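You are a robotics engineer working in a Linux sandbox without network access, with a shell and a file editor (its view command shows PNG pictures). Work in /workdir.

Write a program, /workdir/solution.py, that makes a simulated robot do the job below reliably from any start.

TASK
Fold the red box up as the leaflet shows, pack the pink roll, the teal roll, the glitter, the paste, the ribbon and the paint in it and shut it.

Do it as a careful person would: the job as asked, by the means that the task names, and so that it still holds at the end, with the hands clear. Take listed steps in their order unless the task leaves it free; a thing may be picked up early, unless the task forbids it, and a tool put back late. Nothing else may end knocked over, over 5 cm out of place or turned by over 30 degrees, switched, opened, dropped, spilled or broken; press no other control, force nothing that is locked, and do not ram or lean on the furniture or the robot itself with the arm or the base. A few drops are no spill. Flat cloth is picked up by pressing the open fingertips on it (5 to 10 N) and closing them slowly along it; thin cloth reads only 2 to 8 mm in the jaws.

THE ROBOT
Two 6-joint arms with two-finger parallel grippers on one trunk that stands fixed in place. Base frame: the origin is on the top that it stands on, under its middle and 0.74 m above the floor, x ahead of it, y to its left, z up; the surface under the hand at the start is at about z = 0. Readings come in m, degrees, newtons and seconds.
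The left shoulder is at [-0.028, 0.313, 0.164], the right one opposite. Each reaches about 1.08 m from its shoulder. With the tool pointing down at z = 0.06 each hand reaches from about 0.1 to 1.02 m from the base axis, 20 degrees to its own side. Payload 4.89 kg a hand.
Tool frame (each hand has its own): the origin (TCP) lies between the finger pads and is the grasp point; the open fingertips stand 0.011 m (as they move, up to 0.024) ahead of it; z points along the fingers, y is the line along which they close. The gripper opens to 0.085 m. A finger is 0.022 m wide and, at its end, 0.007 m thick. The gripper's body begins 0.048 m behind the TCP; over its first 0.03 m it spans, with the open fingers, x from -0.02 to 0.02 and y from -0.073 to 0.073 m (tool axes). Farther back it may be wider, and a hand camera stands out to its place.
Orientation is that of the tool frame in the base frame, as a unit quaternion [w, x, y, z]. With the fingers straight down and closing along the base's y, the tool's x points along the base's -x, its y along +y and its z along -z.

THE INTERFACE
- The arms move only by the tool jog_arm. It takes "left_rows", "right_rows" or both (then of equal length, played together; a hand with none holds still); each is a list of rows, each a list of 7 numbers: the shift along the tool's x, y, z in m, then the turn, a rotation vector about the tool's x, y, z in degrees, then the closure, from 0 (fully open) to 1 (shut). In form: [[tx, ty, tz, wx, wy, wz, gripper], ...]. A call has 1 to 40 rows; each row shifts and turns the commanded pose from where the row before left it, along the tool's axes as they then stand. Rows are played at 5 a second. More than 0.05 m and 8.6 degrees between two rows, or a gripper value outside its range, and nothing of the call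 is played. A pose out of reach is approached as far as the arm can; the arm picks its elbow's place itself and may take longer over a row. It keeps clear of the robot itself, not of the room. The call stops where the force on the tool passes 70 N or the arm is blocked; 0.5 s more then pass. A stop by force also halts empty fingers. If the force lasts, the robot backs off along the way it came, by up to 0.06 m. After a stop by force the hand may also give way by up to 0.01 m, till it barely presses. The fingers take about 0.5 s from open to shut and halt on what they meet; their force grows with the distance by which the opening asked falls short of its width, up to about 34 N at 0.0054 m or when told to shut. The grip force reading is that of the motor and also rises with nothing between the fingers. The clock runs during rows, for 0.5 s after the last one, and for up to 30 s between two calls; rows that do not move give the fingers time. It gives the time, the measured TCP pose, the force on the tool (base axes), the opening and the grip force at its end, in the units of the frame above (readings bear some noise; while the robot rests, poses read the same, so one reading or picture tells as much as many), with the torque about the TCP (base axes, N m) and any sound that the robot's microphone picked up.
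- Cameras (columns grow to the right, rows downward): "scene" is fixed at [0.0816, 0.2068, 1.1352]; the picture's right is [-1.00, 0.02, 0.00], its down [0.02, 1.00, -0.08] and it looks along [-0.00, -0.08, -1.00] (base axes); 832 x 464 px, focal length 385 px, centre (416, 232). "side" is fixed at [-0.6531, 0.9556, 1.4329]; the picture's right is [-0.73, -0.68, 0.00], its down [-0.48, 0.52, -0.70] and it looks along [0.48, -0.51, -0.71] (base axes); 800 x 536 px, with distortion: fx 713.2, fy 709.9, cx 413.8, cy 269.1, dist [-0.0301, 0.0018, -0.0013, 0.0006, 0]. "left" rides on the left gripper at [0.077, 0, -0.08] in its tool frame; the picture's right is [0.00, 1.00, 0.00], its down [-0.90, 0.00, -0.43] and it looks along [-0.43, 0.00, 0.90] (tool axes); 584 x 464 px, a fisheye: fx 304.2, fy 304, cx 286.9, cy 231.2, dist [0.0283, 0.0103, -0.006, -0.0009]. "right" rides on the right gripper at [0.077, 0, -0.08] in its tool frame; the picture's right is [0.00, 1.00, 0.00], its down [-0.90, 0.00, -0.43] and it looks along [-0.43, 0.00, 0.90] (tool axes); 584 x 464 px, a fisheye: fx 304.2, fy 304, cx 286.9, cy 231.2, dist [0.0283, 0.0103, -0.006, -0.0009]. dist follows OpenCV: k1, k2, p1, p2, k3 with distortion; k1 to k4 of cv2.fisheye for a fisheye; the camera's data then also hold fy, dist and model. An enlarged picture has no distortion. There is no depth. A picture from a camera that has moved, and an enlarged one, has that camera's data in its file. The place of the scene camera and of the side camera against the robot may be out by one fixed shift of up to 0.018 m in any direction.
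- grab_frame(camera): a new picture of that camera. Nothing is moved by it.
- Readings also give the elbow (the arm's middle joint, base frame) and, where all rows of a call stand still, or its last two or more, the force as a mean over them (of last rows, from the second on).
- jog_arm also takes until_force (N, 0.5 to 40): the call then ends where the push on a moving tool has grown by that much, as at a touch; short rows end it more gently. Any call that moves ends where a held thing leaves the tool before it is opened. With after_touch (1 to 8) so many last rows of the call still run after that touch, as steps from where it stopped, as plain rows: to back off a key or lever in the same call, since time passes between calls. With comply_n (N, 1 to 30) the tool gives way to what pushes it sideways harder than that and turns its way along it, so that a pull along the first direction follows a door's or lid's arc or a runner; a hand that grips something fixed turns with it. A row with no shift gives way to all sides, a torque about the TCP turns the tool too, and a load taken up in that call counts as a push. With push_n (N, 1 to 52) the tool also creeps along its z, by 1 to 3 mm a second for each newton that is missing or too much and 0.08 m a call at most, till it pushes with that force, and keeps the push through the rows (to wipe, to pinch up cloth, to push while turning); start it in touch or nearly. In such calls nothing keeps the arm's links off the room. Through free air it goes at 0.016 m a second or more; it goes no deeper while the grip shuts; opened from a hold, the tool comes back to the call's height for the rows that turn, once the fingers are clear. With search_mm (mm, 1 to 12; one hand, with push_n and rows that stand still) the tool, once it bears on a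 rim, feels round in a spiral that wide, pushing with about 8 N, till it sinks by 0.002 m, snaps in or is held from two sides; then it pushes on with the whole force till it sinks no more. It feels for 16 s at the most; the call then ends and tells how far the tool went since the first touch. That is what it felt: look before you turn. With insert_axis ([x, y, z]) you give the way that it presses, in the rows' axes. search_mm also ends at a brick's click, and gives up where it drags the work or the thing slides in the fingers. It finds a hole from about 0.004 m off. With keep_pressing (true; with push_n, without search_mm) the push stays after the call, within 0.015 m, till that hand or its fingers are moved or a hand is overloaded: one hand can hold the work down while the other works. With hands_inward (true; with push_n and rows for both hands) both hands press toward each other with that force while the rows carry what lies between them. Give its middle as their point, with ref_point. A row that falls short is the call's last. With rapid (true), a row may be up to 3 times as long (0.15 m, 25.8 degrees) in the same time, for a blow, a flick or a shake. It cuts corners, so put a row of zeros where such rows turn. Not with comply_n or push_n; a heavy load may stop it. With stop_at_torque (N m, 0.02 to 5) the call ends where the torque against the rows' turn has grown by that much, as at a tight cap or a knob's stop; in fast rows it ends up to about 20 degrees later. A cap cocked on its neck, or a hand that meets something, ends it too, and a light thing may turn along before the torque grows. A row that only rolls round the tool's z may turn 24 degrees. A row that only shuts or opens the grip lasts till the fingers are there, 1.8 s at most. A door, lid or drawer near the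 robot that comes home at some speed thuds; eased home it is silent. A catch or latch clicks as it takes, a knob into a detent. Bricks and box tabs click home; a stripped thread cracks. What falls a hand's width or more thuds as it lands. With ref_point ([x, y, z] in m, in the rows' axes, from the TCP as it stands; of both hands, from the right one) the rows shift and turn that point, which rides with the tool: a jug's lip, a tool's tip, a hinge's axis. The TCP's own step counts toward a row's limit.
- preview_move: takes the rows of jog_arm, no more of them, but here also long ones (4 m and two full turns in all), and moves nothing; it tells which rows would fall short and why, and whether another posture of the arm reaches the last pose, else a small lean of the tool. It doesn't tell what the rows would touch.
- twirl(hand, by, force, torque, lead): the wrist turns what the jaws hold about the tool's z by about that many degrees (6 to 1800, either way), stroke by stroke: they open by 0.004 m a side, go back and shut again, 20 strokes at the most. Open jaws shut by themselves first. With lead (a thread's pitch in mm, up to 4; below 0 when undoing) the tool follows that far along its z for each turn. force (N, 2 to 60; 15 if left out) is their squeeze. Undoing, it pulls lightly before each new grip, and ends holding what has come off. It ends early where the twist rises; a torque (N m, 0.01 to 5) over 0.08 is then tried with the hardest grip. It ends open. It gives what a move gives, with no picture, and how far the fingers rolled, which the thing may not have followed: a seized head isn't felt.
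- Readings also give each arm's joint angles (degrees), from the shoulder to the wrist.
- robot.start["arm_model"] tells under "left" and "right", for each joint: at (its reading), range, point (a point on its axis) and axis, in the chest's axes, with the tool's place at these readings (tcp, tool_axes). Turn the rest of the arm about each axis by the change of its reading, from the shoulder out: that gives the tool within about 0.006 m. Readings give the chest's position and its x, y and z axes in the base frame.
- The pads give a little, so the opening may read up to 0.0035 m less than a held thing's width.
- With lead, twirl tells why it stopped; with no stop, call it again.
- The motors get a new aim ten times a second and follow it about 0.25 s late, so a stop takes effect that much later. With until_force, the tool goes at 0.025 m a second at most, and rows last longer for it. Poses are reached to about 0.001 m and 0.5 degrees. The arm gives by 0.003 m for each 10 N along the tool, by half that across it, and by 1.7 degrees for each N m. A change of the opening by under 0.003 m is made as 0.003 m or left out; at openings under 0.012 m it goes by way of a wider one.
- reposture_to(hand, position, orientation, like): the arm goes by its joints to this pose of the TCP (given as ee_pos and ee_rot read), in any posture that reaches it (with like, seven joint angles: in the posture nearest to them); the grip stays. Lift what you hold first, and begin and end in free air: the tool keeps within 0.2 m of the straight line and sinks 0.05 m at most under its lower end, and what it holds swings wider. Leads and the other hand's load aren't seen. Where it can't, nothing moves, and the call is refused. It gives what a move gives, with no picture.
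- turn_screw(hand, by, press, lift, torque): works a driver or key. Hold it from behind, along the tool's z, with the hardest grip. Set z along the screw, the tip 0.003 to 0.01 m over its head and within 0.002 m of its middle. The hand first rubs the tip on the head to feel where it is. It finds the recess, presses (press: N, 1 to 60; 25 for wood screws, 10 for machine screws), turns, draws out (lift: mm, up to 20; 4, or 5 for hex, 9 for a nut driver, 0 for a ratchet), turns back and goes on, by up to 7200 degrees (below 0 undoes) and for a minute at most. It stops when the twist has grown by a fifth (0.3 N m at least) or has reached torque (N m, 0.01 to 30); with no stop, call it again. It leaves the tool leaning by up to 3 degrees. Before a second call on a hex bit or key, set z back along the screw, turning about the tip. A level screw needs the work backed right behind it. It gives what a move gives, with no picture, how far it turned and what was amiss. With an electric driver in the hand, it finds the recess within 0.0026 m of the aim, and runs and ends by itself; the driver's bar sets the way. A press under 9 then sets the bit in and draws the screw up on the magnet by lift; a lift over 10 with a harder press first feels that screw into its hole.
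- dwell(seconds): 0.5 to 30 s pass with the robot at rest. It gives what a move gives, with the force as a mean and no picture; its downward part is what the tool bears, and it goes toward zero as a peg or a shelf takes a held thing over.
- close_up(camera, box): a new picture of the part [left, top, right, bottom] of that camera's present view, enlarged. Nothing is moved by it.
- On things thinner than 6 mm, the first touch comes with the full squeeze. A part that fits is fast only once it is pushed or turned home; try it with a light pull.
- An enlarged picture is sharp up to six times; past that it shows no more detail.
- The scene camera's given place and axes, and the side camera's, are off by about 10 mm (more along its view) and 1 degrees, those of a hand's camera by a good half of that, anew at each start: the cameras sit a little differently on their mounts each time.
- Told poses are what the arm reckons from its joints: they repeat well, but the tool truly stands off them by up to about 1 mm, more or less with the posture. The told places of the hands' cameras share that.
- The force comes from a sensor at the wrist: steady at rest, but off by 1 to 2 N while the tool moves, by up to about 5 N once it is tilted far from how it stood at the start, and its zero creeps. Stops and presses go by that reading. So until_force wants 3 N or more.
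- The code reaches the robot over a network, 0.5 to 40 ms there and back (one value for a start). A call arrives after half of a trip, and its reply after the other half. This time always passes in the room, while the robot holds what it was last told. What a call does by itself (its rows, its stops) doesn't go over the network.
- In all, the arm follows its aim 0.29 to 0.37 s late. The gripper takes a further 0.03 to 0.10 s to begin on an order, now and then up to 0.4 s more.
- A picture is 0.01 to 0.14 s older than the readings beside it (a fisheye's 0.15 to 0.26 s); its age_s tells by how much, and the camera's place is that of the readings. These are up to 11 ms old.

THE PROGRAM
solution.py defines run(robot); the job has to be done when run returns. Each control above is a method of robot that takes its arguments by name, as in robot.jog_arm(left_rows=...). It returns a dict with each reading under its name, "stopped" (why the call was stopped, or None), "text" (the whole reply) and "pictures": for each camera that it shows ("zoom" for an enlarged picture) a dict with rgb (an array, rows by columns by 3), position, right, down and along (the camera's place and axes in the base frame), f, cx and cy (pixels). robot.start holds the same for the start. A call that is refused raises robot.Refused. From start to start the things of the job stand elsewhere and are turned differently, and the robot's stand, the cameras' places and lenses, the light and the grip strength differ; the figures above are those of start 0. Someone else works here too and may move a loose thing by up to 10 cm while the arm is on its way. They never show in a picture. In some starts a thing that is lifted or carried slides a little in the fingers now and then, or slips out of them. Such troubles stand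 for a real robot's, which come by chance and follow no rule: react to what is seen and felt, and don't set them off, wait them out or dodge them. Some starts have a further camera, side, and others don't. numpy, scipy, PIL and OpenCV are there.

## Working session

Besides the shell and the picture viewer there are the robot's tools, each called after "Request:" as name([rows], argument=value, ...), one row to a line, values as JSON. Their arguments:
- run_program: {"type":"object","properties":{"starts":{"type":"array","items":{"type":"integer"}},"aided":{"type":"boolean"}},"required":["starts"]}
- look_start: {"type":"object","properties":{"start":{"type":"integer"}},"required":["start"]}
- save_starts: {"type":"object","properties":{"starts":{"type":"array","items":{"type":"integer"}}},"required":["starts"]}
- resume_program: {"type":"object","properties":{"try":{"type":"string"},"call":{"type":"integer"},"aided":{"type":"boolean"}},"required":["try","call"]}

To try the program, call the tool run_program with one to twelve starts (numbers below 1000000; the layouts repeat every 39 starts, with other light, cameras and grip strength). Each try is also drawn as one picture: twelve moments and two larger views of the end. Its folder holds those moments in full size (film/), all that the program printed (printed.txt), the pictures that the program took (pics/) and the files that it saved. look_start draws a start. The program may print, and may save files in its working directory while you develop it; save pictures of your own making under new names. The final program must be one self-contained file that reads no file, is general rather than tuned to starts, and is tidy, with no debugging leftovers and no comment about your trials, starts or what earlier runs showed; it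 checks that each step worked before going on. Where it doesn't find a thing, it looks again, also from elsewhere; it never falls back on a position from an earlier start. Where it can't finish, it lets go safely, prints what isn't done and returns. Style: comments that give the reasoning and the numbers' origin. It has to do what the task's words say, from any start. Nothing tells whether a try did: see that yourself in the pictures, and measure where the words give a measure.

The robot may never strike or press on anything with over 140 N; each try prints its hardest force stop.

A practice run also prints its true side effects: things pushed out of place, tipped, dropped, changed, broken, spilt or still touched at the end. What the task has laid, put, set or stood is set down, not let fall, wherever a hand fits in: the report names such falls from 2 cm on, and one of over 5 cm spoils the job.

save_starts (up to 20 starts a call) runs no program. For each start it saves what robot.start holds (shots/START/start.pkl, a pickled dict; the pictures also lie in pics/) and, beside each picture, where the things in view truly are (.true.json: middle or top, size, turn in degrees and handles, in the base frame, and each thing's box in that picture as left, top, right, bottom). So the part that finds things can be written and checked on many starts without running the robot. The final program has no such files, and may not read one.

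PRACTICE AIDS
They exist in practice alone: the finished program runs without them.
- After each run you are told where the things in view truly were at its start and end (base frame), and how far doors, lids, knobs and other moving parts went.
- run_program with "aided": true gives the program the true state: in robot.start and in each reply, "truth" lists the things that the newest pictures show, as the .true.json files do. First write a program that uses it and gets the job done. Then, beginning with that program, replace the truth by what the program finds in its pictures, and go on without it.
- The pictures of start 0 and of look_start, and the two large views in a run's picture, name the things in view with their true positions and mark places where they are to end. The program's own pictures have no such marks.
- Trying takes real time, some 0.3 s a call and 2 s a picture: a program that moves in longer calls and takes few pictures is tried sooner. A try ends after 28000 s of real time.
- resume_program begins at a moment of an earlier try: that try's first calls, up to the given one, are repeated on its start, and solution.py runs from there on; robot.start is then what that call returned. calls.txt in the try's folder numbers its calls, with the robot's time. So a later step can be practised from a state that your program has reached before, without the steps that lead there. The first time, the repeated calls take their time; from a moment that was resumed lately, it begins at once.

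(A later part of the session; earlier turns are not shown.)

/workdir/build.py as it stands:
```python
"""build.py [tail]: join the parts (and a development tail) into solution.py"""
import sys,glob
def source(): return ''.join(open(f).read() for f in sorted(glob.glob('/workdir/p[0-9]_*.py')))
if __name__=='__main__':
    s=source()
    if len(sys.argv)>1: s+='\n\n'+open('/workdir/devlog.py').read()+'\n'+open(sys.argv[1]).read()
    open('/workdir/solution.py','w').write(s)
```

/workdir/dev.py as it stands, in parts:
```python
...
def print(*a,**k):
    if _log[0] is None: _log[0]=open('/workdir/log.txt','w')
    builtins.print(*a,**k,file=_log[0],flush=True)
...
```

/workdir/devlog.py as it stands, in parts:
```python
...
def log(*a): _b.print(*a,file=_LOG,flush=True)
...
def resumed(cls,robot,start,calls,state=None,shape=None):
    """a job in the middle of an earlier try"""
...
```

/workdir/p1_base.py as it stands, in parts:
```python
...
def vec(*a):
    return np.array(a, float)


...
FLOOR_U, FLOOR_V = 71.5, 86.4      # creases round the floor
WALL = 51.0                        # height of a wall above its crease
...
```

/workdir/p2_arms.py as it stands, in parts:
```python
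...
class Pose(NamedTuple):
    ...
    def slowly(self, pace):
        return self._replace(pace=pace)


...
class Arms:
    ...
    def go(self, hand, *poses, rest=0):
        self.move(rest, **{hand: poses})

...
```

```bash
cd /workdir; for r in runs/03[2-8]_start*; do echo "== $r"; grep -h swing_up $r/log.txt | awk '{s=$0; sub(/ w0.0 \|/," |",s); print substr(s,1,135)}' | head -14; done | head -230
```

```text
== runs/032_start17
#15 30s swing_up:587 l(-58.4 152.2 0.3) F(-2.7 0.9 8.0) | r(44.2 -20.4 6.6) F(-4.0 -4.6 21.2) w0.0 left_ee_pos: [0.2256, 0.2074, 0.024]
#16 32s swing_up:594 l(-57.8 148.7 0.3) F(-1.2 4.9 3.9) | r(44.3 -20.3 6.6) F(-3.9 -4.5 21.0) w0.0 left_ee_pos: [0.2258, 0.2038, 0.024]
#17 34s swing_up:599 l(-57.9 148.6 0.4) F(-0.8 6.9 4.1) | r(44.6 -20.3 6.6) F(-3.2 -4.6 21.0) w0.0 left_ee_pos: [0.2257, 0.2036, 0.0241
#18 35s swing_up:599 l(-57.9 148.3 0.4) F(-0.6 7.1 4.1) | r(44.7 -20.4 6.6) F(-3.1 -4.6 20.9) w0.0 left_ee_pos: [0.2256, 0.2034, 0.0241
#19 36s swing_up:599 l(-58.2 147.4 0.4) F(-0.3 8.5 4.3) | r(45.3 -20.5 6.5) F(-1.3 -5.1 20.6) w0.0 left_ee_pos: [0.2252, 0.2025, 0.0241
#20 37s swing_up:599 l(-58.3 147.3 0.4) F(-3.2 8.7 5.0) | r(45.4 -20.6 6.5) F(-1.0 -5.3 20.4) w0.0 left_ee_pos: [0.2252, 0.2024, 0.0241
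#21 39s swing_up:599 l(-58.3 146.8 0.4) F(-2.8 11.0 5.5) | r(45.7 -20.8 6.5) F(-0.3 -5.4 20.3) w0.0 left_ee_pos: [0.2251, 0.2018, 0.024
#22 41s swing_up:600 l(-58.0 123.8 40.0) F(0.1 -0.7 -1.0) | r(45.5 -20.9 6.6) F(-0.5 -6.1 20.6) w0.0 left_ee_pos: [0.2229, 0.1791, 0.06
#32 63s swing_up:587 l(-45.5 19.3 6.3) F(-1.5 5.0 25.2) | r(51.3 -153.2 0.0) F(-0.9 -1.4 6.2) w0.0 left_ee_pos: [0.2155, 0.0752, 0.0285
#33 65s swing_up:594 l(-45.4 19.3 6.3) F(-1.2 5.2 25.4) | r(51.6 -148.7 0.1) F(-0.9 -2.1 3.6) w0.0 left_ee_pos: [0.2156, 0.0752, 0.0285
#34 66s swing_up:599 l(-45.4 19.2 6.3) F(-1.6 4.9 25.5) | r(51.5 -147.8 0.2) F(-1.3 -4.3 4.3) w0.0 left_ee_pos: [0.2156, 0.0751, 0.0285
#35 67s swing_up:599 l(-45.4 19.2 6.3) F(-1.2 4.6 25.4) | r(51.5 -147.8 0.2) F(1.5 -8.5 4.5) w0.0 left_ee_pos: [0.2156, 0.0751, 0.0285]
#36 68s swing_up:599 l(-45.4 19.3 6.3) F(-1.3 4.4 25.7) | r(51.5 -147.8 0.3) F(1.7 -11.4 5.2) w0.0 left_ee_pos: [0.2156, 0.0752, 0.0285
#37 71s swing_up:600 l(-45.4 19.5 6.3) F(-1.3 5.5 25.6) | r(51.5 -126.2 39.8) F(1.5 -6.5 2.7) w0.0 left_ee_pos: [0.2157, 0.0754, 0.0285
== runs/032_start35
#15 30s swing_up:587 l(-57.8 152.0 0.5) F(-2.3 1.7 8.5) | r(44.6 -20.6 6.3) F(-5.2 -4.0 20.7) w0.0  
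#16 32s swing_up:594 l(-57.7 147.9 0.4) F(-1.4 1.3 3.4) | r(44.6 -20.6 6.3) F(-5.1 -4.0 20.8) w0.0  
#17 33s swing_up:599 l(-57.7 147.7 0.4) F(-1.3 3.5 4.8) | r(44.7 -20.6 6.3) F(-4.8 -3.8 20.8) w0.0  
#18 34s swing_up:599 l(-57.9 146.5 0.6) F(-0.2 9.1 5.2) | r(45.3 -20.8 6.2) F(-3.1 -4.6 20.4) w0.0  
#19 36s swing_up:599 l(-58.0 146.4 0.6) F(-0.6 8.5 5.2) | r(45.4 -20.8 6.2) F(-2.5 -4.6 20.1) w0.0  
#20 37s swing_up:599 l(-58.1 146.2 0.6) F(-0.9 8.3 5.2) | r(45.5 -20.7 6.2) F(-2.2 -4.6 20.2) w0.0  
#21 38s swing_up:599 l(-58.1 146.0 0.6) F(-2.4 10.8 6.0) | r(45.6 -20.8 6.2) F(-2.0 -4.8 20.0) w0.0  
#22 41s swing_up:600 l(-58.4 125.1 40.3) F(-1.3 7.3 3.8) | r(46.0 -21.2 6.1) F(-0.7 -6.3 19.9) w0.0  
#32 62s swing_up:587 l(-44.9 19.5 6.2) F(-3.0 3.4 27.1) | r(51.8 -152.7 0.2) F(-1.7 -0.8 3.8) w0.0  
#33 64s swing_up:594 l(-44.9 19.5 6.2) F(-2.7 2.8 27.3) | r(51.9 -149.3 0.4) F(0.3 -4.1 3.5) w0.0  
#34 66s swing_up:599 l(-44.9 19.5 6.2) F(-2.7 3.0 27.2) | r(51.9 -149.3 0.4) F(1.4 -7.3 4.1) w0.0  
#35 67s swing_up:599 l(-44.9 19.5 6.2) F(-2.7 3.1 27.1) | r(51.9 -149.2 0.4) F(2.7 -10.3 4.7) w0.0  
#36 70s swing_up:600 l(-44.7 19.7 6.2) F(-2.5 3.9 27.5) | r(51.8 -125.3 39.4) F(-0.4 0.3 -0.7) w0.0  
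== runs/032_start8
#15 30s swing_up:587 l(-58.6 152.2 0.9) F(-2.3 1.5 6.9) | r(44.9 -20.4 6.2) F(-3.2 -3.2 19.6) w0.0 left_ee_pos: [0.2388, 0.2137, 0.0246
#16 31s swing_up:594 l(-58.5 148.4 0.8) F(-1.2 2.4 3.5) | r(44.9 -20.4 6.2) F(-2.6 -2.9 19.8) w0.0 left_ee_pos: [0.2383, 0.2098, 0.0245
#17 33s swing_up:599 l(-58.6 147.6 1.1) F(-0.0 6.3 3.7) | r(44.9 -20.4 6.3) F(-2.7 -3.1 19.7) w0.0 left_ee_pos: [0.238, 0.209, 0.0248] 
#18 34s swing_up:599 l(-58.7 147.3 1.1) F(-1.8 8.3 4.2) | r(45.2 -20.5 6.3) F(-2.2 -3.1 19.7) w0.0 left_ee_pos: [0.2379, 0.2086, 0.0248
#19 35s swing_up:599 l(-58.9 147.1 1.1) F(-2.0 8.8 4.5) | r(45.4 -20.5 6.3) F(-1.8 -3.6 19.5) w0.0 left_ee_pos: [0.2377, 0.2085, 0.0248
#20 36s swing_up:599 l(-58.9 146.9 1.1) F(-1.9 8.9 4.5) | r(45.8 -20.4 6.2) F(-1.3 -3.6 19.7) w0.0 left_ee_pos: [0.2376, 0.2083, 0.0248
#21 38s swing_up:599 l(-59.1 146.0 1.1) F(-1.8 10.6 4.7) | r(46.4 -20.7 6.1) F(0.5 -4.5 19.0) w0.0 left_ee_pos: [0.2373, 0.2074, 0.0248
#22 40s swing_up:600 l(-58.8 122.6 39.8) F(-0.4 0.5 -0.2) | r(46.6 -21.0 5.9) F(0.9 -5.6 19.1) w0.0 left_ee_pos: [0.2341, 0.1844, 0.063
#32 62s swing_up:587 l(-45.5 20.0 6.6) F(-2.4 4.4 27.0) | r(51.5 -152.3 0.0) F(-0.9 -1.4 3.8) w0.0 left_ee_pos: [0.2237, 0.0802, 0.0289
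#33 64s swing_up:594 l(-45.4 19.9 6.7) F(-2.4 4.2 27.8) | r(52.3 -148.3 0.1) F(0.2 -2.5 3.7) w0.0 left_ee_pos: [0.2236, 0.0802, 0.0289]
#34 65s swing_up:599 l(-45.3 19.8 6.7) F(-2.4 4.0 27.7) | r(52.3 -146.7 0.0) F(-0.1 -3.9 4.1) w0.0 left_ee_pos: [0.2237, 0.0801, 0.0289
#35 67s swing_up:599 l(-45.3 19.8 6.7) F(-2.1 4.3 27.6) | r(52.3 -146.6 0.1) F(0.6 -9.2 5.0) w0.0 left_ee_pos: [0.2237, 0.0801, 0.0289]
#36 68s swing_up:599 l(-45.3 19.9 6.7) F(-2.3 4.1 27.6) | r(52.4 -146.6 0.1) F(0.8 -8.6 5.1) w0.0 left_ee_pos: [0.2237, 0.0802, 0.0289]
#37 69s swing_up:599 l(-45.3 19.9 6.7) F(-2.3 4.4 27.7) | r(52.4 -146.6 0.1) F(0.8 -8.9 5.0) w0.0 left_ee_pos: [0.2237, 0.0802, 0.0289]
== runs/032_start9
#15 29s swing_up:587 l(-58.9 151.2 0.8) F(-2.1 2.0 9.9) | r(45.1 -20.4 7.0) F(-6.1 -5.5 24.6) w0.0 left_ee_pos: [0.2383, 0.2081, 0.0245
#16 31s swing_up:594 l(-58.9 148.0 1.1) F(-0.4 4.9 3.7) | r(45.2 -20.4 7.0) F(-6.0 -5.5 24.3) w0.0 left_ee_pos: [0.2378, 0.2049, 0.0248
#17 32s swing_up:599 l(-59.1 147.8 1.1) F(0.4 8.8 4.2) | r(45.4 -20.4 7.0) F(-5.2 -5.7 24.3) w0.0 left_ee_pos: [0.2376, 0.2046, 0.0248]
#18 34s swing_up:599 l(-59.1 147.4 0.9) F(-2.2 11.1 4.9) | r(45.6 -20.4 7.0) F(-4.6 -5.7 24.3) w0.0 left_ee_pos: [0.2376, 0.2042, 0.024
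#19 36s swing_up:600 l(-58.9 126.0 40.6) F(-1.1 8.7 4.9) | r(46.2 -20.8 6.7) F(-1.9 -5.8 23.6) w0.0 left_ee_pos: [0.2346, 0.1831, 0.064
#29 58s swing_up:587 l(-44.8 18.4 6.8) F(-2.1 6.1 26.2) | r(51.7 -153.1 0.5) F(-1.8 -1.4 9.4) w0.0 left_ee_pos: [0.224, 0.0761, 0.029] 
#30 60s swing_up:594 l(-44.8 18.4 6.8) F(-2.1 5.6 26.4) | r(51.8 -148.6 0.9) F(-1.1 -2.0 3.4) w0.0 left_ee_pos: [0.224, 0.0761, 0.029] 
#31 61s swing_up:599 l(-44.8 18.3 6.8) F(-2.0 5.3 25.8) | r(52.1 -147.3 0.9) F(0.4 -2.3 3.4) w0.0 left_ee_pos: [0.224, 0.076, 0.029] / 
#32 62s swing_up:599 l(-44.8 18.3 6.8) F(-2.4 5.3 26.4) | r(52.0 -147.0 0.9) F(0.5 -6.3 4.3) w0.0 left_ee_pos: [0.224, 0.076, 0.029] / 
#33 64s swing_up:599 l(-44.8 18.3 6.8) F(-2.1 5.6 26.4) | r(52.1 -146.9 0.9) F(-0.2 -8.6 5.1) w0.0 left_ee_pos: [0.224, 0.076, 0.029] /
#34 65s swing_up:599 l(-44.8 18.4 6.8) F(-2.4 5.5 26.4) | r(52.0 -147.0 0.9) F(2.4 -10.9 4.7) w0.0 left_ee_pos: [0.224, 0.0761, 0.029] 
#35 68s swing_up:600 l(-44.7 18.6 6.8) F(-1.7 6.2 26.4) | r(52.5 -125.0 41.0) F(1.3 -7.2 5.0) w0.0 left_ee_pos: [0.2242, 0.0763, 0.029]
#82 164s swing_up:587 l(-193.3 29.0 0.8) F(-2.5 2.7 10.0) | r(35.4 24.5 6.8) F(-5.2 -4.7 24.6) w0.0 left_ee_pos: [0.0889, 0.1038, 0.024
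#83 166s swing_up:594 l(-191.3 28.9 1.1) F(-7.4 1.7 5.0) | r(35.8 24.7 6.7) F(-4.5 -4.4 24.6) w0.0 left_ee_pos: [0.091, 0.1036, 0.0248]
== runs/033_start17
== runs/033_start35
#19 34s swing_up:660 l(-54.9 152.3 0.3) F(-2.7 0.6 7.7) | r(-35.6 -55.1 6.2) F(-5.1 -5.0 26.1) w0.0  
#20 36s swing_up:667 l(-55.2 147.4 0.2) F(-2.2 5.0 4.9) | r(-35.4 -55.0 6.2) F(-4.8 -4.7 26.2) w0.0  
#21 37s swing_up:670 l(-55.1 147.3 0.3) F(-2.1 10.6 5.9) | r(-35.4 -55.0 6.2) F(-4.8 -4.9 26.0) w0.0  
#22 38s swing_up:670 l(-55.2 147.3 0.3) F(-2.7 14.1 6.0) | r(-35.4 -55.0 6.2) F(-4.5 -5.0 26.1) w0.0  
#23 41s swing_up:671 l(-55.2 123.5 39.4) F(0.3 5.7 2.4) | r(-35.3 -55.4 6.0) F(-1.9 -8.3 26.1) w0.0  
#35 64s swing_up:660 l(45.9 39.3 5.6) F(-3.3 3.4 28.5) | r(52.1 -152.5 0.3) F(-0.8 -0.7 4.4) w0.0  
#36 66s swing_up:667 l(45.9 39.3 5.6) F(-3.0 3.1 28.5) | r(52.3 -149.6 0.3) F(1.5 -11.1 5.3) w0.0  
#37 68s swing_up:670 l(46.0 39.4 5.6) F(-2.9 3.3 28.5) | r(52.3 -149.5 0.3) F(1.4 -10.8 5.3) w0.0  
#38 69s swing_up:670 l(46.1 39.5 5.6) F(-2.9 3.6 28.6) | r(52.3 -149.5 0.3) F(-0.4 -14.5 6.4) w0.0  
#39 72s swing_up:671 l(46.1 39.9 5.6) F(-0.6 8.2 28.3) | r(52.2 -125.3 40.2) F(0.2 -4.7 1.4) w0.0  
#91 166s swing_up:660 l(-192.2 29.3 0.2) F(-2.3 1.7 9.9) | r(35.2 24.9 6.2) F(1.1 -1.5 23.6) w0.0  
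#92 168s swing_up:667 l(-190.8 29.1 0.5) F(-13.7 1.2 9.7) | r(35.3 24.9 6.2) F(1.4 -1.4 23.7) w0.0  
#93 170s swing_up:671 l(-175.5 29.3 36.0) F(-10.9 0.2 5.4) | r(36.1 25.0 6.0) F(3.6 -0.7 23.2) w0.0  
== runs/033_start8
#21 36s swing_up:660 l(-55.9 152.5 1.0) F(-2.5 1.9 6.3) | r(-35.1 -54.9 5.6) F(-2.7 -6.3 32.2) w0.0 left joints allow a turn about the 
#22 38s swing_up:667 l(-56.3 148.7 1.0) F(-2.1 9.4 7.6) | r(-35.1 -54.8 5.6) F(-2.5 -6.2 32.1) w0.0 left joints allow a turn about the 
#23 39s swing_up:670 l(-56.3 148.7 1.1) F(-1.7 14.5 7.9) | r(-35.1 -54.9 5.6) F(-2.7 -6.3 32.2) w0.0 left joints allow a turn about the
#24 42s swing_up:671 l(-55.8 125.8 40.9) F(-0.3 6.7 3.8) | r(-35.0 -55.0 5.6) F(-2.7 -6.7 32.2) w0.0 left joints allow a turn about the
#36 65s swing_up:660 l(44.3 39.6 6.0) F(-1.9 4.8 31.9) | r(51.9 -152.1 0.1) F(-0.1 -0.0 0.8) w0.0 right joints allow a turn about the t
#37 66s swing_up:660 l(44.3 39.6 6.0) F(-2.1 4.7 31.8) | r(51.9 -152.1 0.1) F(-1.4 -1.2 6.0) w0.0 right joints allow a turn about the t
#38 69s swing_up:667 l(44.5 39.5 6.0) F(-1.9 4.7 31.8) | r(51.7 -147.0 0.1) F(-0.6 -2.4 3.7) w0.0 right joints allow a turn about the t
#39 70s swing_up:670 l(44.5 39.5 6.0) F(-1.7 4.8 31.7) | r(51.8 -146.7 0.2) F(-0.1 -8.5 5.2) w0.0 right joints allow a turn about the t
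#40 71s swing_up:670 l(44.4 39.6 6.0) F(-1.8 4.9 31.8) | r(52.1 -146.4 0.1) F(-0.6 -13.8 6.2) w0.0 right joints allow a turn about the 
#41 72s swing_up:670 l(44.4 39.6 6.0) F(-1.7 4.7 31.9) | r(52.1 -146.3 0.1) F(-0.4 -13.5 6.0) w0.0 right joints allow a turn about the 
#42 74s swing_up:670 l(44.4 39.6 6.0) F(-1.6 5.0 31.8) | r(52.1 -146.3 0.1) F(1.5 -16.6 6.0) w0.0 right joints allow a turn about the t
#43 76s swing_up:671 l(44.5 40.1 6.0) F(-1.3 6.1 31.9) | r(52.0 -123.3 41.5) F(-1.0 -10.5 8.8) w0.0 right joints allow a turn about the
#95 170s swing_up:660 l(-194.0 29.8 1.0) F(-2.2 2.3 10.1) | r(34.5 25.1 6.1) F(-0.4 -1.8 21.1) w0.0 left joints allow a turn about the 
#96 172s swing_up:667 l(-191.7 29.6 1.1) F(-8.4 2.2 6.3) | r(34.6 25.1 6.1) F(-0.4 -1.7 21.0) w0.0 left joints allow a turn about the t
== runs/033_start9
#19 32s swing_up:660 l(-55.4 151.4 0.7) F(-2.1 1.9 8.7) | r(-35.2 -55.8 6.6) F(-3.2 -6.4 28.8) w0.0 left joints allow a turn about the 
#20 34s swing_up:667 l(-55.4 148.8 0.9) F(0.4 10.3 5.3) | r(-35.1 -55.8 6.6) F(-2.8 -6.2 28.8) w0.0 left joints allow a turn about the 
#21 36s swing_up:670 l(-55.4 148.8 0.9) F(-0.6 15.2 6.0) | r(-35.0 -55.8 6.5) F(-2.8 -6.5 28.9) w0.0 left joints allow a turn about the
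#22 38s swing_up:671 l(-55.3 125.7 42.5) F(-1.3 11.4 9.9) | r(-34.9 -56.0 6.6) F(-2.5 -6.8 28.8) w0.0 left joints allow a turn about th
#34 61s swing_up:660 l(44.8 38.1 5.9) F(-0.4 5.2 27.7) | r(52.1 -153.2 0.7) F(-1.3 -1.1 6.2) w0.0 right joints allow a turn about the t
#35 63s swing_up:667 l(44.8 38.1 5.9) F(-0.4 4.9 27.3) | r(52.4 -147.9 0.8) F(-0.8 -3.9 6.3) w0.0 right joints allow a turn about the t
#36 65s swing_up:670 l(44.8 38.1 5.9) F(-0.3 5.0 27.5) | r(52.3 -147.1 0.8) F(-1.6 -7.5 7.5) w0.0 right joints allow a turn about the t
#37 66s swing_up:670 l(44.8 38.1 5.9) F(-0.1 4.9 27.3) | r(52.3 -147.0 0.9) F(-0.3 -14.1 8.8) w0.0 right joints allow a turn about the 
#38 69s swing_up:671 l(44.8 38.4 5.9) F(-0.4 6.1 27.8) | r(52.2 -124.5 40.5) F(0.7 -6.9 4.2) w0.0 right joints allow a turn about the t
#90 164s swing_up:660 l(-193.0 29.5 0.9) F(-1.0 1.6 6.3) | r(34.2 23.9 6.6) F(-2.6 -2.5 27.3) w0.0 left joints allow a turn about the t
#91 166s swing_up:667 l(-191.3 29.3 0.9) F(-10.6 0.3 8.9) | r(34.3 23.9 6.6) F(1.5 -0.8 26.5) w0.0 left joints allow a turn about the t
#92 167s swing_up:670 l(-191.3 29.2 0.9) F(-13.3 1.3 9.4) | r(34.3 23.9 6.6) F(1.8 -0.8 26.3) w0.0 left joints allow a turn about the t
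#93 169s swing_up:671 l(-176.1 29.5 36.2) F(-11.1 1.3 5.3) | r(35.3 24.0 6.7) F(2.6 -0.7 26.1) w0.0 left joints allow a turn about the 
#98 179s swing_up:660 l(-192.3 29.4 0.7) F(-2.6 3.1 10.3) | r(36.3 23.6 6.6) F(2.8 -0.4 26.1) w0.0 left joints allow a turn about the t
== runs/034_start35
== runs/035_start35
== runs/036_start17
#27 42s swing_up:665 l(-54.6 152.0 0.2) F(-1.2 -0.3 3.7) | r(-35.8 -55.5 5.9) F(-2.7 -5.5 29.9) w0.0  
#28 44s swing_up:672 l(-55.0 149.3 0.7) F(0.2 11.0 7.3) | r(-35.7 -55.5 5.9) F(-3.0 -5.3 29.8) w0.0  
#29 45s swing_up:675 l(-55.1 149.4 0.7) F(-2.5 12.3 8.4) | r(-35.7 -55.5 5.9) F(-2.9 -5.4 30.0) w0.0  
#30 47s swing_up:675 l(-55.0 149.2 0.7) F(-2.0 15.1 8.5) | r(-35.7 -55.5 5.9) F(-3.0 -5.6 29.9) w0.0  
#31 49s swing_up:676 l(-54.9 124.3 39.9) F(0.5 5.0 1.8) | r(-35.7 -55.8 5.8) F(-2.8 -6.8 30.2) w0.0  
#43 73s swing_up:665 l(44.7 38.5 5.5) F(-1.8 1.6 26.1) | r(51.7 -152.8 0.0) F(-1.2 -1.5 5.8) w0.0  
#44 76s swing_up:672 l(44.8 38.5 5.5) F(-1.1 1.8 25.9) | r(52.3 -148.1 0.1) F(-0.5 -2.0 3.6) w0.0  
#45 77s swing_up:675 l(44.8 38.5 5.5) F(-1.4 1.7 26.1) | r(52.3 -147.9 0.1) F(1.1 -8.9 5.1) w0.0  
#46 78s swing_up:675 l(44.8 38.5 5.5) F(-1.2 2.4 26.0) | r(52.3 -147.9 0.2) F(0.7 -12.2 5.8) w0.0  
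#47 79s swing_up:675 l(44.8 38.6 5.5) F(-1.3 2.7 26.4) | r(52.2 -147.7 0.4) F(0.8 -14.7 6.4) w0.0  
#48 82s swing_up:676 l(44.8 39.1 5.5) F(-0.6 6.6 26.2) | r(52.1 -123.4 39.5) F(2.0 -4.9 1.6) w0.0  
== runs/036_start35
#19 34s swing_up:665 l(-55.4 152.1 0.4) F(-2.4 0.3 8.2) | r(-35.4 -55.1 5.9) F(-2.9 -6.2 25.8) w0.0  
#20 36s swing_up:672 l(-54.7 147.7 0.4) F(1.5 5.0 4.3) | r(-35.4 -55.0 5.9) F(-3.0 -6.4 25.9) w0.0  
#21 37s swing_up:675 l(-54.8 147.6 0.5) F(0.8 11.9 5.2) | r(-35.4 -55.0 5.9) F(-2.9 -6.6 26.0) w0.0  
#22 39s swing_up:675 l(-54.8 147.6 0.5) F(1.3 11.5 5.1) | r(-35.4 -55.1 5.9) F(-2.8 -6.7 26.2) w0.0  
#23 40s swing_up:675 l(-54.8 147.5 0.5) F(0.7 15.4 5.9) | r(-35.3 -55.1 5.9) F(-2.6 -6.7 26.2) w0.0  
#24 42s swing_up:676 l(-54.9 124.2 42.3) F(0.3 10.2 9.3) | r(-35.3 -55.4 5.9) F(-2.6 -7.9 26.3) w0.0  
#36 67s swing_up:665 l(45.3 39.5 5.5) F(-3.1 6.4 27.8) | r(52.6 -152.5 0.2) F(-1.4 -1.0 3.6) w0.0  
#37 69s swing_up:672 l(45.3 39.4 5.5) F(-3.1 6.4 27.9) | r(51.8 -149.4 0.2) F(-3.2 -9.4 4.0) w0.0  
#38 70s swing_up:675 l(45.3 39.4 5.5) F(-2.9 6.3 28.0) | r(51.7 -149.3 0.2) F(-1.4 -15.9 5.3) w0.0  
#39 73s swing_up:676 l(45.4 39.6 5.5) F(-2.7 6.9 27.9) | r(52.5 -126.1 42.1) F(-1.0 -9.9 8.5) w0.0  
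== runs/036_start8
#21 36s swing_up:665 l(-55.7 152.3 0.7) F(-2.7 1.6 6.9) | r(-34.9 -54.3 5.5) F(-2.7 -6.3 32.1) w0.0  
#22 38s swing_up:672 l(-55.4 149.2 1.0) F(0.3 9.5 3.6) | r(-34.9 -54.3 5.5) F(-3.0 -6.5 32.1) w0.0  
#23 39s swing_up:675 l(-55.4 149.2 1.1) F(-1.6 14.3 4.3) | r(-34.9 -54.3 5.5) F(-2.7 -6.3 32.4) w0.0  
#24 42s swing_up:676 l(-55.2 125.4 41.1) F(-1.0 6.4 3.3) | r(-34.9 -54.4 5.5) F(-2.4 -6.6 32.4) w0.0  
#36 66s swing_up:665 l(45.3 39.3 6.2) F(0.0 6.7 31.1) | r(52.2 -151.8 0.2) F(0.3 -0.3 0.0) w0.0  
#37 68s swing_up:665 l(45.2 39.2 6.2) F(0.2 6.5 31.1) | r(52.3 -151.7 0.1) F(-1.0 -1.7 5.8) w0.0  
#38 70s swing_up:672 l(45.2 39.1 6.2) F(-0.1 6.3 31.0) | r(51.8 -146.5 0.0) F(-0.1 -3.0 3.7) w0.0  
#39 71s swing_up:675 l(45.2 39.1 6.2) F(-0.0 6.4 31.0) | r(51.9 -146.3 0.1) F(0.9 -9.6 4.7) w0.0  
#40 72s swing_up:675 l(45.2 39.1 6.2) F(-0.0 6.4 30.8) | r(51.8 -146.4 0.1) F(0.5 -14.0 6.2) w0.0  
#41 75s swing_up:676 l(45.3 39.3 6.2) F(0.0 6.9 31.0) | r(52.4 -123.6 39.9) F(-0.2 -7.1 4.2) w0.0  
== runs/036_start9
#19 33s swing_up:665 l(-55.3 151.7 0.7) F(-1.3 1.6 6.3) | r(-35.3 -55.9 6.5) F(-3.5 -6.2 28.6) w0.0  
#20 35s swing_up:672 l(-55.3 148.5 0.8) F(-0.9 11.1 8.3) | r(-35.3 -55.8 6.5) F(-3.2 -6.0 28.8) w0.0  
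#21 36s swing_up:675 l(-55.2 148.4 0.8) F(-2.3 15.3 8.4) | r(-35.2 -55.8 6.4) F(-3.4 -5.8 28.7) w0.0  
#22 39s swing_up:676 l(-54.9 125.2 40.3) F(-0.3 7.0 3.9) | r(-35.2 -56.0 6.4) F(-3.1 -6.3 28.9) w0.0  
#34 63s swing_up:665 l(44.8 39.5 5.8) F(-2.0 6.3 28.2) | r(52.4 -153.3 0.5) F(-1.3 -1.4 5.4) w0.0  
#35 65s swing_up:672 l(44.8 39.5 5.8) F(-2.0 6.0 28.3) | r(52.7 -148.0 0.6) F(-1.4 -4.2 6.5) w0.0  
#36 67s swing_up:675 l(44.8 39.5 5.8) F(-2.0 6.2 28.1) | r(52.9 -147.0 0.7) F(-1.6 -6.7 7.0) w0.0  
#37 68s swing_up:675 l(44.9 39.5 5.8) F(-1.7 6.2 28.5) | r(52.8 -146.9 0.7) F(0.7 -11.6 7.6) w0.0  
#38 69s swing_up:675 l(44.9 39.5 5.8) F(-1.9 6.5 28.5) | r(52.8 -146.9 0.7) F(-0.5 -14.6 8.6) w0.0  
#39 72s swing_up:676 l(44.9 39.8 5.8) F(-1.5 7.4 28.1) | r(52.9 -123.4 40.0) F(0.3 -5.0 2.8) w0.0  
== runs/037_start17
#19 34s swing_up:666 l(-55.1 152.2 0.5) F(-2.1 0.9 6.3) | r(-35.0 -55.1 6.0) F(-2.0 -4.9 30.5) w0.0  
#20 36s swing_up:673 l(-55.1 149.0 0.5) F(1.3 10.7 4.6) | r(-35.0 -55.2 5.9) F(-2.0 -5.0 30.7) w0.0  
#21 38s swing_up:676 l(-55.1 149.0 0.5) F(-1.9 11.9 5.7) | r(-35.0 -55.2 5.9) F(-1.7 -5.1 30.4) w0.0  
#22 39s swing_up:676 l(-55.0 149.0 0.5) F(-1.1 15.0 5.8) | r(-34.9 -55.2 5.9) F(-1.6 -5.1 30.6) w0.0  
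#23 42s swing_up:677 l(-54.7 124.9 40.5) F(0.9 5.1 1.3) | r(-34.8 -55.5 5.9) F(-1.9 -6.0 31.0) w0.0  
#35 66s swing_up:666 l(44.8 38.4 5.4) F(-1.1 5.0 27.3) | r(51.9 -153.2 0.1) F(-0.7 -1.2 5.5) w0.0  
#36 68s swing_up:673 l(44.8 38.3 5.4) F(-1.0 4.9 27.2) | r(52.3 -148.6 0.2) F(0.0 -3.7 6.5) w0.0  
#37 69s swing_up:676 l(44.8 38.3 5.4) F(-1.1 4.5 26.9) | r(52.1 -147.9 0.2) F(0.3 -8.9 5.1) w0.0  
#38 71s swing_up:676 l(44.8 38.3 5.4) F(-0.7 4.9 27.1) | r(52.2 -147.9 0.2) F(0.3 -15.3 8.6) w0.0  
#39 73s swing_up:677 l(45.0 38.7 5.4) F(-0.4 5.9 27.1) | r(52.3 -124.9 41.6) F(0.2 -11.1 9.8) w0.0  
== runs/037_start35
#19 34s swing_up:666 l(-55.1 152.2 0.2) F(-2.8 1.0 8.9) | r(-34.9 -54.8 5.9) F(-4.5 -7.4 26.7) w0.0  
#20 37s swing_up:673 l(-55.6 147.6 0.5) F(-1.5 4.0 3.9) | r(-34.9 -54.7 5.9) F(-4.3 -7.2 26.4) w0.0  
#21 38s swing_up:676 l(-55.7 147.5 0.6) F(-2.0 11.5 5.4) | r(-34.8 -54.7 5.9) F(-4.3 -7.0 26.5) w0.0  
#22 39s swing_up:676 l(-55.7 147.4 0.6) F(-2.5 14.7 5.5) | r(-34.8 -54.7 5.9) F(-3.8 -7.4 26.5) w0.0  
#23 42s swing_up:677 l(-54.8 124.4 42.3) F(-2.4 9.3 7.4) | r(-34.7 -54.9 5.9) F(-3.6 -7.6 26.4) w0.0  
#35 66s swing_up:666 l(45.5 40.2 5.6) F(-3.8 2.9 28.3) | r(52.2 -152.6 0.2) F(-0.8 -0.6 3.8) w0.0  
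#36 68s swing_up:673 l(45.5 40.2 5.6) F(-3.2 3.1 28.2) | r(52.6 -149.1 0.2) F(0.7 -7.9 4.2) w0.0  
#37 70s swing_up:676 l(45.5 40.2 5.6) F(-3.6 2.8 28.1) | r(52.5 -149.0 0.2) F(2.9 -14.2 5.4) w0.0  
#38 72s swing_up:677 l(45.5 40.7 5.6) F(-3.3 4.7 28.8) | r(52.6 -125.7 39.6) F(0.8 -4.6 1.9) w0.0  
#94 178s swing_up:666 l(-192.7 30.6 0.3) F(-1.7 1.7 10.5) | r(36.2 25.5 5.9) F(-1.6 -2.2 25.1) w0.0  
#95 180s swing_up:673 l(-189.7 30.6 0.2) F(-0.3 -0.3 0.6) | r(36.8 25.6 6.7) F(1.1 -0.9 3.5) w0.0  STOP stopped in row 6 (left hand): t
== runs/037_start8
#21 36s swing_up:666 l(-56.4 152.2 1.0) F(-2.2 1.2 7.5) | r(-34.8 -54.8 5.5) F(-2.0 -6.7 32.2) w0.0  
#22 39s swing_up:673 l(-55.8 149.0 1.0) F(-0.1 8.0 3.5) | r(-34.8 -54.8 5.5) F(-2.0 -6.5 31.8) w0.0  
#23 40s swing_up:676 l(-55.9 149.0 1.1) F(-1.2 13.7 4.2) | r(-34.8 -54.8 5.5) F(-1.7 -6.2 32.2) w0.0  
#24 41s swing_up:676 l(-55.9 148.8 1.1) F(-0.4 18.4 4.3) | r(-34.7 -54.8 5.5) F(-1.8 -6.8 32.0) w0.0  
#25 44s swing_up:677 l(-55.4 124.4 41.1) F(-0.0 6.9 3.4) | r(-34.7 -55.1 5.4) F(-1.8 -7.9 32.4) w0.0  
#37 69s swing_up:666 l(45.0 39.4 6.1) F(-2.3 4.8 31.4) | r(52.3 -152.2 0.0) F(-0.2 -0.1 1.1) w0.0  
#38 70s swing_up:666 l(45.0 39.4 6.1) F(-2.3 4.7 31.1) | r(52.3 -152.3 -0.1) F(-1.4 -1.1 6.2) w0.0  
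#39 72s swing_up:673 l(45.0 39.4 6.1) F(-2.1 4.3 31.2) | r(52.4 -146.8 -0.2) F(-0.1 -2.6 3.6) w0.0  
#40 73s swing_up:676 l(45.0 39.4 6.1) F(-2.1 4.4 31.3) | r(52.4 -146.5 -0.1) F(-1.4 -6.6 4.9) w0.0  
#41 74s swing_up:676 l(45.1 39.4 6.1) F(-2.0 4.4 31.4) | r(51.9 -146.6 0.2) F(0.2 -13.7 6.4) w0.0  
#42 76s swing_up:676 l(45.1 39.4 6.1) F(-1.9 4.6 31.4) | r(51.9 -146.6 0.2) F(-0.1 -13.3 6.3) w0.0  
#43 77s swing_up:676 l(45.1 39.4 6.1) F(-1.8 4.8 31.4) | r(52.0 -146.4 0.3) F(2.0 -16.5 6.5) w0.0  
#44 80s swing_up:677 l(45.2 39.9 6.1) F(-1.6 5.8 31.2) | r(52.8 -122.1 39.9) F(0.2 -6.5 3.2) w0.0  
#106 196s swing_up:666 l(-193.1 30.3 0.9) F(-1.9 1.4 7.8) | r(35.5 25.5 6.0) F(1.2 -0.7 22.8) w0.0  
== runs/037_start9
#19 33s swing_up:666 l(-55.2 152.2 0.6) F(-1.4 0.9 9.6) | r(-34.9 -56.0 6.6) F(-3.7 -6.3 29.2) w0.0  
#20 35s swing_up:673 l(-55.5 148.9 0.9) F(-0.2 10.4 4.5) | r(-34.9 -56.0 6.6) F(-3.8 -6.1 29.3) w0.0  
#21 36s swing_up:676 l(-55.5 148.7 0.9) F(-1.4 15.6 5.0) | r(-34.8 -56.0 6.6) F(-3.9 -6.3 29.1) w0.0  
#22 39s swing_up:677 l(-55.3 126.3 42.4) F(-0.3 9.6 6.9) | r(-34.7 -56.1 6.6) F(-3.6 -6.8 29.4) w0.0  
#34 63s swing_up:666 l(45.0 39.2 6.1) F(-0.1 4.6 27.6) | r(52.2 -152.5 0.7) F(-1.1 -1.3 5.8) w0.0  
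#35 66s swing_up:673 l(45.0 39.1 6.1) F(0.0 4.6 27.8) | r(52.3 -147.9 0.9) F(0.4 -4.6 6.4) w0.0  
#36 67s swing_up:676 l(45.0 39.1 6.1) F(0.0 4.7 27.7) | r(52.4 -147.2 0.8) F(-1.5 -6.7 5.1) w0.0  
#37 68s swing_up:676 l(45.0 39.2 6.1) F(0.0 4.7 27.6) | r(52.4 -147.2 0.9) F(-0.4 -14.1 9.6) w0.0  
#38 71s swing_up:677 l(45.0 39.6 6.1) F(0.1 6.1 27.9) | r(52.6 -124.8 41.8) F(-1.1 -11.2 9.8) w0.0  
== runs/038_start17
#19 34s swing_up:684 l(-55.5 152.4 0.4) F(-2.2 0.5 6.5) | r(-34.8 -55.3 5.7) F(-2.2 -5.6 30.3) w0.0  
#20 36s swing_up:691 l(-55.0 149.2 0.5) F(1.3 7.2 1.0) | r(-34.8 -55.3 5.7) F(-1.9 -5.3 30.4) w0.0  
#21 38s swing_up:694 l(-55.0 149.1 0.5) F(-1.4 15.1 5.6) | r(-34.7 -55.3 5.7) F(-2.1 -5.6 30.5) w0.0  
#22 40s swing_up:695 l(-54.7 126.2 42.2) F(-0.4 8.7 6.7) | r(-34.8 -55.4 5.7) F(-2.0 -5.9 30.2) w0.0  
#34 64s swing_up:684 l(45.1 39.5 5.3) F(-1.0 5.6 27.1) | r(52.7 -152.6 0.0) F(-1.1 -1.6 6.0) w0.0  
#35 66s swing_up:691 l(45.1 39.4 5.3) F(-0.5 5.7 27.0) | r(52.2 -147.8 0.1) F(0.7 -4.1 3.7) w0.0  
#36 68s swing_up:694 l(45.1 39.4 5.3) F(-0.8 5.5 26.9) | r(52.2 -147.8 0.2) F(-0.6 -11.3 5.7) w0.0  
#37 69s swing_up:694 l(45.1 39.5 5.3) F(-0.9 5.8 26.5) | r(52.3 -147.7 0.2) F(-0.9 -14.9 6.2) w0.0  
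#38 72s swing_up:695 l(45.2 39.6 5.3) F(-0.8 6.0 27.0) | r(52.3 -124.3 40.1) F(1.2 -6.2 2.7) w0.0  
#94 178s swing_up:684 l(-192.3 30.0 0.4) F(-1.4 1.5 6.3) | r(35.2 25.1 6.2) F(0.6 -1.0 24.7) w0.0  
#95 180s swing_up:691 l(-190.8 30.1 0.5) F(-13.4 -0.5 5.0) | r(35.5 25.2 6.2) F(1.7 -0.8 24.5) w0.0  
#96 182s swing_up:695 l(-175.7 30.4 36.8) F(-11.3 1.1 5.8) | r(36.5 25.1 6.1) F(4.4 -0.7 24.0) w0.0  
== runs/038_start35
#19 34s swing_up:684 l(-55.2 151.9 0.4) F(-0.1 -0.5 -0.4) | r(-34.9 -55.1 6.6) F(-0.0 -0.4 4.0) w0.0  STOP stopped in row 5 (left hand)
#28 50s swing_up:684 l(-54.9 151.9 0.4) F(-1.6 0.2 5.8) | r(-35.2 -55.0 5.7) F(-3.3 -4.4 28.9) w0.0  
#29 52s swing_up:691 l(-55.3 147.5 0.5) F(-0.3 5.6 0.9) | r(-35.2 -54.9 5.7) F(-3.2 -4.2 29.2) w0.0  
#30 53s swing_up:694 l(-55.2 147.4 0.5) F(-1.4 10.6 1.8) | r(-35.2 -55.0 5.7) F(-3.0 -4.3 29.2) w0.0  
#31 54s swing_up:694 l(-55.3 147.3 0.5) F(-3.2 14.6 5.5) | r(-35.2 -55.0 5.7) F(-3.1 -4.4 29.0) w0.0  
#32 57s swing_up:695 l(-54.9 123.3 40.7) F(-0.7 5.6 2.9) | r(-35.1 -55.1 5.6) F(-2.2 -7.5 29.9) w0.0  
#44 81s swing_up:684 l(45.1 39.3 5.3) F(-2.8 3.1 28.5) | r(51.8 -152.7 0.2) F(-1.7 -1.6 7.9) w0.0  
#45 83s swing_up:691 l(45.1 39.3 5.3) F(-2.7 3.0 28.3) | r(52.3 -149.6 0.4) F(0.8 -11.1 4.8) w0.0  
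#46 84s swing_up:694 l(45.1 39.4 5.3) F(-2.5 3.2 28.6) | r(52.3 -149.5 0.4) F(2.2 -14.4 5.1) w0.0  
#47 87s swing_up:695 l(45.2 39.8 5.3) F(-3.0 4.4 29.0) | r(52.4 -126.4 42.5) F(-0.3 -5.4 3.6) w0.0  
#103 191s swing_up:684 l(-192.7 30.2 0.5) F(-0.8 0.2 5.2) | r(35.2 25.8 6.2) F(-1.5 -2.5 25.3) w0.0  
#104 193s swing_up:691 l(-190.7 30.7 0.4) F(-11.8 -0.1 6.3) | r(35.4 25.9 6.2) F(-0.9 -2.6 24.9) w0.0  
#105 196s swing_up:695 l(-175.4 31.0 37.1) F(-11.6 2.1 5.4) | r(36.7 26.3 6.1) F(2.6 -1.9 24.0) w0.0  
== runs/038_start8
#21 36s swing_up:684 l(-55.6 152.0 1.1) F(-0.1 0.2 0.6) | r(-34.9 -54.9 6.1) F(-0.5 -1.0 3.6) w0.0  STOP stopped in row 5 (left hand): 
#30 52s swing_up:684 l(-54.9 152.1 1.0) F(-2.2 0.8 6.4) | r(-34.9 -54.7 5.3) F(-1.6 -6.3 29.2) w0.0  
#31 54s swing_up:691 l(-54.8 149.0 1.1) F(-1.8 9.3 4.9) | r(-34.7 -54.6 5.3) F(-1.8 -6.3 29.4) w0.0  
```

```bash
cd /workdir; ls runs/038_start9 runs/037_start9; sed -n 17,21p runs/038_start9/calls.txt | cut -c1-900; echo; sed -n 17,21p runs/037_start9/calls.txt | cut -c1-900; cat runs/038_start9/printed.txt | head -20
```

```text
runs/037_start9:
calls.txt
film
film.png
log.txt
pics
printed.txt
solution.py
state_100.pkl
state_103.pkl
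state_112.pkl
state_13.pkl
state_16.pkl
state_2.pkl
state_28.pkl
state_31.pkl
state_44.pkl
state_47.pkl
state_5.pkl
state_54.pkl
state_57.pkl
state_64.pkl
state_67.pkl
state_76.pkl
state_79.pkl
state_8.pkl
state_88.pkl
state_91.pkl

runs/038_start9:
calls.txt
film
film.png
log.txt
pics
printed.txt
solution.py
state_13.pkl
state_16.pkl
state_2.pkl
state_22.pkl
state_25.pkl
state_31.pkl
state_34.pkl
state_40.pkl
state_43.pkl
state_49.pkl
state_5.pkl
state_8.pkl
17 30.3 s jog_arm
18 31.1 s jog_arm
19 32.6 s jog_arm
20 35.5 s jog_arm
21 38.4 s jog_arm

17 30.6 s jog_arm
18 31.5 s jog_arm
19 33.2 s jog_arm
20 35.3 s jog_arm
21 36.5 s jog_arm
left side: an arm was stopped: stopped in row 5 (left hand): the force on the tool passed its limit at 70 N (the readings are from after the stop); the commanded pose is now the measured one
left side: an arm was stopped: stopped in row 5 (left hand): the force on the tool passed its limit at 70 N (the readings are from after the stop); the commanded pose is now the measured one
left side: an arm was stopped: stopped in row 5 (left hand): the force on the tool passed its limit at 70 N (the readings are from after the stop); the commanded pose is now the measured one
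left side: an arm was stopped: stopped in row 5 (left hand): the force on the tool passed its limit at 70 N (the readings are from after the stop); the commanded pose is now the measured one
TROUBLE the left side does not stay folded
```

```bash
cd /workdir; diff runs/037_start9/solution.py runs/038_start9/solution.py | cut -c1-200 | head -120; sed -n 1,22p runs/037_start9/log.txt | cut -c1-200
```

```text
234a235,245
>     def rims(self, shape, panel):
>         """Score for a panel that stands before red: its cut edge should show there as a line that is not red."""
>         frame, eye = frames(shape), self.eye()
>         pick = EDGE_CUT & (EDGE_OF == NAMES.index(panel))
>         rot, points = frame[0][NAMES.index(panel)], place(frame, EDGE_OF[pick], EDGE_AT[pick])
>         seen = ((unit(eye - points) * (EDGE_OUT[pick] @ rot.T)).sum(1) > 0.4) & self.inside(self.project(points))
>         points = points[seen & (first_hit(frame, eye, points, EDGE_OF[pick], 1) > 0.98)]
>         uv = self.project(points[:, None] + vec(-6, -1.5, 0, 1.5, 6)[:, None] * rot[:, 2])
>         red = self.sample(self.red, uv) > 0.33 * self.sample(self.light, uv)
>         return (red[:, 0] & red[:, 4] & ~red[:, 2]).sum() - red.all(1).sum()
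> 
258c269,270
<         return np.concatenate([v.misses(frame, m) for v, m in zip(views, matches)] + [0.5 * (x - prior) / sigma])
---
>         miss = np.concatenate([v.misses(frame, m) for v, m in zip(views, matches)]) / slack
>         return np.r_[slack * np.sign(miss) * np.sqrt(np.log1p(miss ** 2)), 0.5 * (x - prior) / sigma]      # Cauchy loss
262,263c274,275
<         matches = [v.match(shape, reach) for v in views]
<         x = least_squares(residuals, x, loss='cauchy', f_scale=max(0.5, reach / 4), x_scale=sigma, max_nfev=8).x
---
>         matches, slack = [v.match(shape, reach) for v in views], max(0.5, reach / 4)
>         x = least_squares(residuals, x, x_scale=sigma, max_nfev=8).x
272c284
<                key=lambda s: sum(len(v.match(s, 4)[0]) - v.clashes(s).sum() for v in views))
---
>                key=lambda s: sum(len(v.match(s, 4)[0]) - v.clashes(s).sum() + 2 * v.rims(s, name) for v in views))
460a473
> EAR_ANGLES = (*range(92, 70, -4), *range(48, -20, -12))
529c542
<         spread = {n: 10 if n in unknown else 3 for n in NAMES
---
>         spread = {n: 10 if n in unknown else 2 for n in NAMES
545a559,563
>     def gauge(self, hand, crease, angles):
>         """While the box is held down, only the crease that was worked on needs a look."""
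>         views = [self.view(hand)]
>         self.shape = fit(views, scan(views, self.shape, crease, angles), {crease: 10})[0]
> 
575c593
<                 self.survey({crease: (80, 0) if crease.endswith('ear') else range(0, 95, 4)})
---
>                 self.survey({crease: EAR_ANGLES if crease.endswith('ear') else range(0, 95, 4)})
671c689
<         z += (weight - 3) / 3.2      # 3 N keep the tip on the table and still let it slide
---
>         z += (weight - 1) / 3.5      # barely on the table: under more than 6 N the tip would judder as it slides
707c725
<         self.look(unknown={name: range(0, 100, 5), f'{hand} front ear': range(0, -45, -5), f'{hand} back ear': range(0, -45, -5)})
---
>         self.look(unknown={name: range(0, 100, 5), f'{hand} front ear': range(0, -45, -10), f'{hand} back ear': range(0, -45, -10)})
738c756
<         self.look(unknown={name: (80, *range(50, -45, -10))})
---
>         self.look(unknown={name: EAR_ANGLES})
757c775
<             self.look(['left'], {'wall top': range(0, 40, 2)})
---
>             self.gauge('left', 'wall top', range(0, 40, 3))
763,764c781
<         self.shape['inner wall'] = 5
<         self.look(['left'], {'front wall': range(0, 80, 4), 'inner wall': range(0, 40, 8)})
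---
>         self.gauge('left', 'front wall', range(0, 80, 3))
967c984
<     if _sys._getframe(1).f_code.co_name not in('look','<listcomp>','survey','calibrate'): log('  #%d SEE'%_CALLS[0],hand,' '.join('%s=%.0f'%(k,_TRUTH[n]['now']) for n,k in _SHORT.items() if n in _TR
---
>     if _sys._getframe(1).f_code.co_name not in('gauge','look','<listcomp>','survey','calibrate'): log('  #%d SEE'%_CALLS[0],hand,' '.join('%s=%.0f'%(k,_TRUTH[n]['now']) for n,k in _SHORT.items() if 
980a998,1003
> _gauge0=Tray.gauge
> def _gauge(self,hand,crease,angles):
>     _gauge0(self,hand,crease,angles); s=self.shape
>     log('  #%d LOOK'%_CALLS[0],_where(),'gauge',' '.join('%s=%.0f%s'%(k,s.get(n,0),'[%.0f]'%_TRUTH[n]['now'] if n in _TRUTH else '') for n,k in _SHORT.items() if s.get(n) or abs(_TRUTH.get(n,{}).get
>     _TRUTH.clear(); _pickle.dump((s,{h:(c.gain,c.mount) for h,c in self.cameras.items()},{h:tuple(p) for h,p in self.arms.aim.items()}),open('state_%d.pkl'%_CALLS[0],'wb'))
> Tray.gauge=_gauge
1026c1049
<     PEAK[:]={160:(139,0),150:(144,-10),180:(149,-20),183:(156,-25)}[x]; log(PEAK)
---
>     PEAK[:]={160:(139,0),150:(144,-10),180:(149,-15),183:(144,-10)}[x]; log(PEAK)
[149, -20]
#1 5s survey:549 l(70.0 -29.7 230.4) F(1.0 0.9 0.7) w85.0 | r(249.8 -310.5 216.4) F(-0.6 0.0 -0.6) w0.0  
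  #2 LOOK survey:552 ok 273 0.01 184.3 60.5 -0.2 [180 64 0] 
#3 11s calibrate:588 l(25.2 -50.1 104.2) F(0.7 0.4 0.5) w0.0 | r(224.9 -50.6 105.7) F(-0.6 -0.4 -0.2) w0.0  
  #5 LOOK calibrate:589 ok 686 0.01 179.6 62.9 -0.3 [180 64 0] 
#6 13s to_bench:598 l(25.2 -50.2 104.2) F(0.6 0.3 -0.4) w0.0 | r(224.7 -50.2 105.7) F(-0.4 -0.3 -0.3) w0.0  
  #8 LOOK to_bench:599 ok 420 0.00 179.6 63.0 -0.4 [180 64 0] 
#9 16s press:615 l(24.6 -49.9 3.3) F(-2.3 4.0 14.1) w0.0 | r(224.6 -50.4 4.6) F(-4.1 -1.9 13.2) w0.0  
#10 20s to_bench:607 l(116.3 -67.4 3.1) F(-5.5 2.1 16.2) w0.0 | r(312.9 -99.0 4.9) F(-6.3 3.6 13.5) w0.0  
#11 22s to_bench:608 l(116.8 -66.4 106.2) F(0.6 0.5 -0.3) w0.0 | r(313.7 -100.3 107.0) F(0.1 0.3 -0.3) w0.0  
  #13 LOOK to_bench:610 ok 439 0.00 274.7 46.3 -8.5 [275 47 -8] 
#14 28s fold_side:694 l(-55.7 151.8 109.7) F(0.7 0.3 0.2) w0.0 | r(-35.1 -56.5 111.3) F(0.4 0.3 -0.2) w0.0  
  #16 LOOK fold_side:694 ok 249 0.02 274.9 46.9 -8.5 [275 47 -8] 
#17 31s press:615 l(-55.6 152.5 4.8) F(0.2 0.3 0.3) w0.0 | r(-34.9 -56.1 6.6) F(-6.1 -5.2 29.1) w0.0  
#18 32s fold_side:694 l(-55.6 152.6 4.8) F(0.3 0.5 0.4) w0.0 | r(-34.9 -56.1 6.6) F(-4.0 -6.6 29.5) w0.0  
#19 33s swing_up:666 l(-55.2 152.2 0.6) F(-1.4 0.9 9.6) w0.0 | r(-34.9 -56.0 6.6) F(-3.7 -6.3 29.2) w0.0  
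#20 35s swing_up:673 l(-55.5 148.9 0.9) F(-0.2 10.4 4.5) w0.0 | r(-34.9 -56.0 6.6) F(-3.8 -6.1 29.3) w0.0  
#21 36s swing_up:676 l(-55.5 148.7 0.9) F(-1.4 15.6 5.0) w0.0 | r(-34.8 -56.0 6.6) F(-3.9 -6.3 29.1) w0.0  
#22 39s swing_up:677 l(-55.3 126.3 42.4) F(-0.3 9.6 6.9) w0.0 | r(-34.7 -56.1 6.6) F(-3.6 -6.8 29.4) w0.0  
#23 43s fold_side:703 l(-55.1 67.9 25.5) F(-1.2 14.7 10.7) w0.0 | r(-34.7 -56.1 6.6) F(-3.4 -6.6 29.0) w0.0  
#24 47s fold_side:704 l(-55.2 66.8 23.8) F(-0.2 10.5 6.6) w0.0 | r(-34.6 -56.2 6.6) F(-3.2 -6.6 29.0) w0.0  
#25 49s fold_side:705 l(-55.4 121.8 41.7) F(0.6 1.2 0.0) w0.0 | r(-34.5 -56.1 6.6) F(-2.9 -6.4 28.8) w0.0  
```

```bash
cd /workdir; cat > t3.py <<'EOF'
def run(robot):
    j=resumed(Box,robot,9,18,'038_start9/state_16.pkl'); arms=j.arms
    peg=j.peg(vec(-55, FLOOR_V, 0), Y, True)
    arms.aim['left']=peg(WALL+4,5)
    for pace in (2.5,5,1.2,0.7):
        n=0
        for k in range(6):
            try:
                arms.go('left',peg(WALL+4+k*0.3,4.6+0.15*k).slowly(5),rest=1)
                arms.go('left',peg(WALL+4+k*0.3,-1.5).slowly(pace),rest=2)
            except Trouble as t: n+=1
        print(pace,n); log('PACE',pace,n)
EOF
python3 build.py t3.py
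```

```text
(no output)
```

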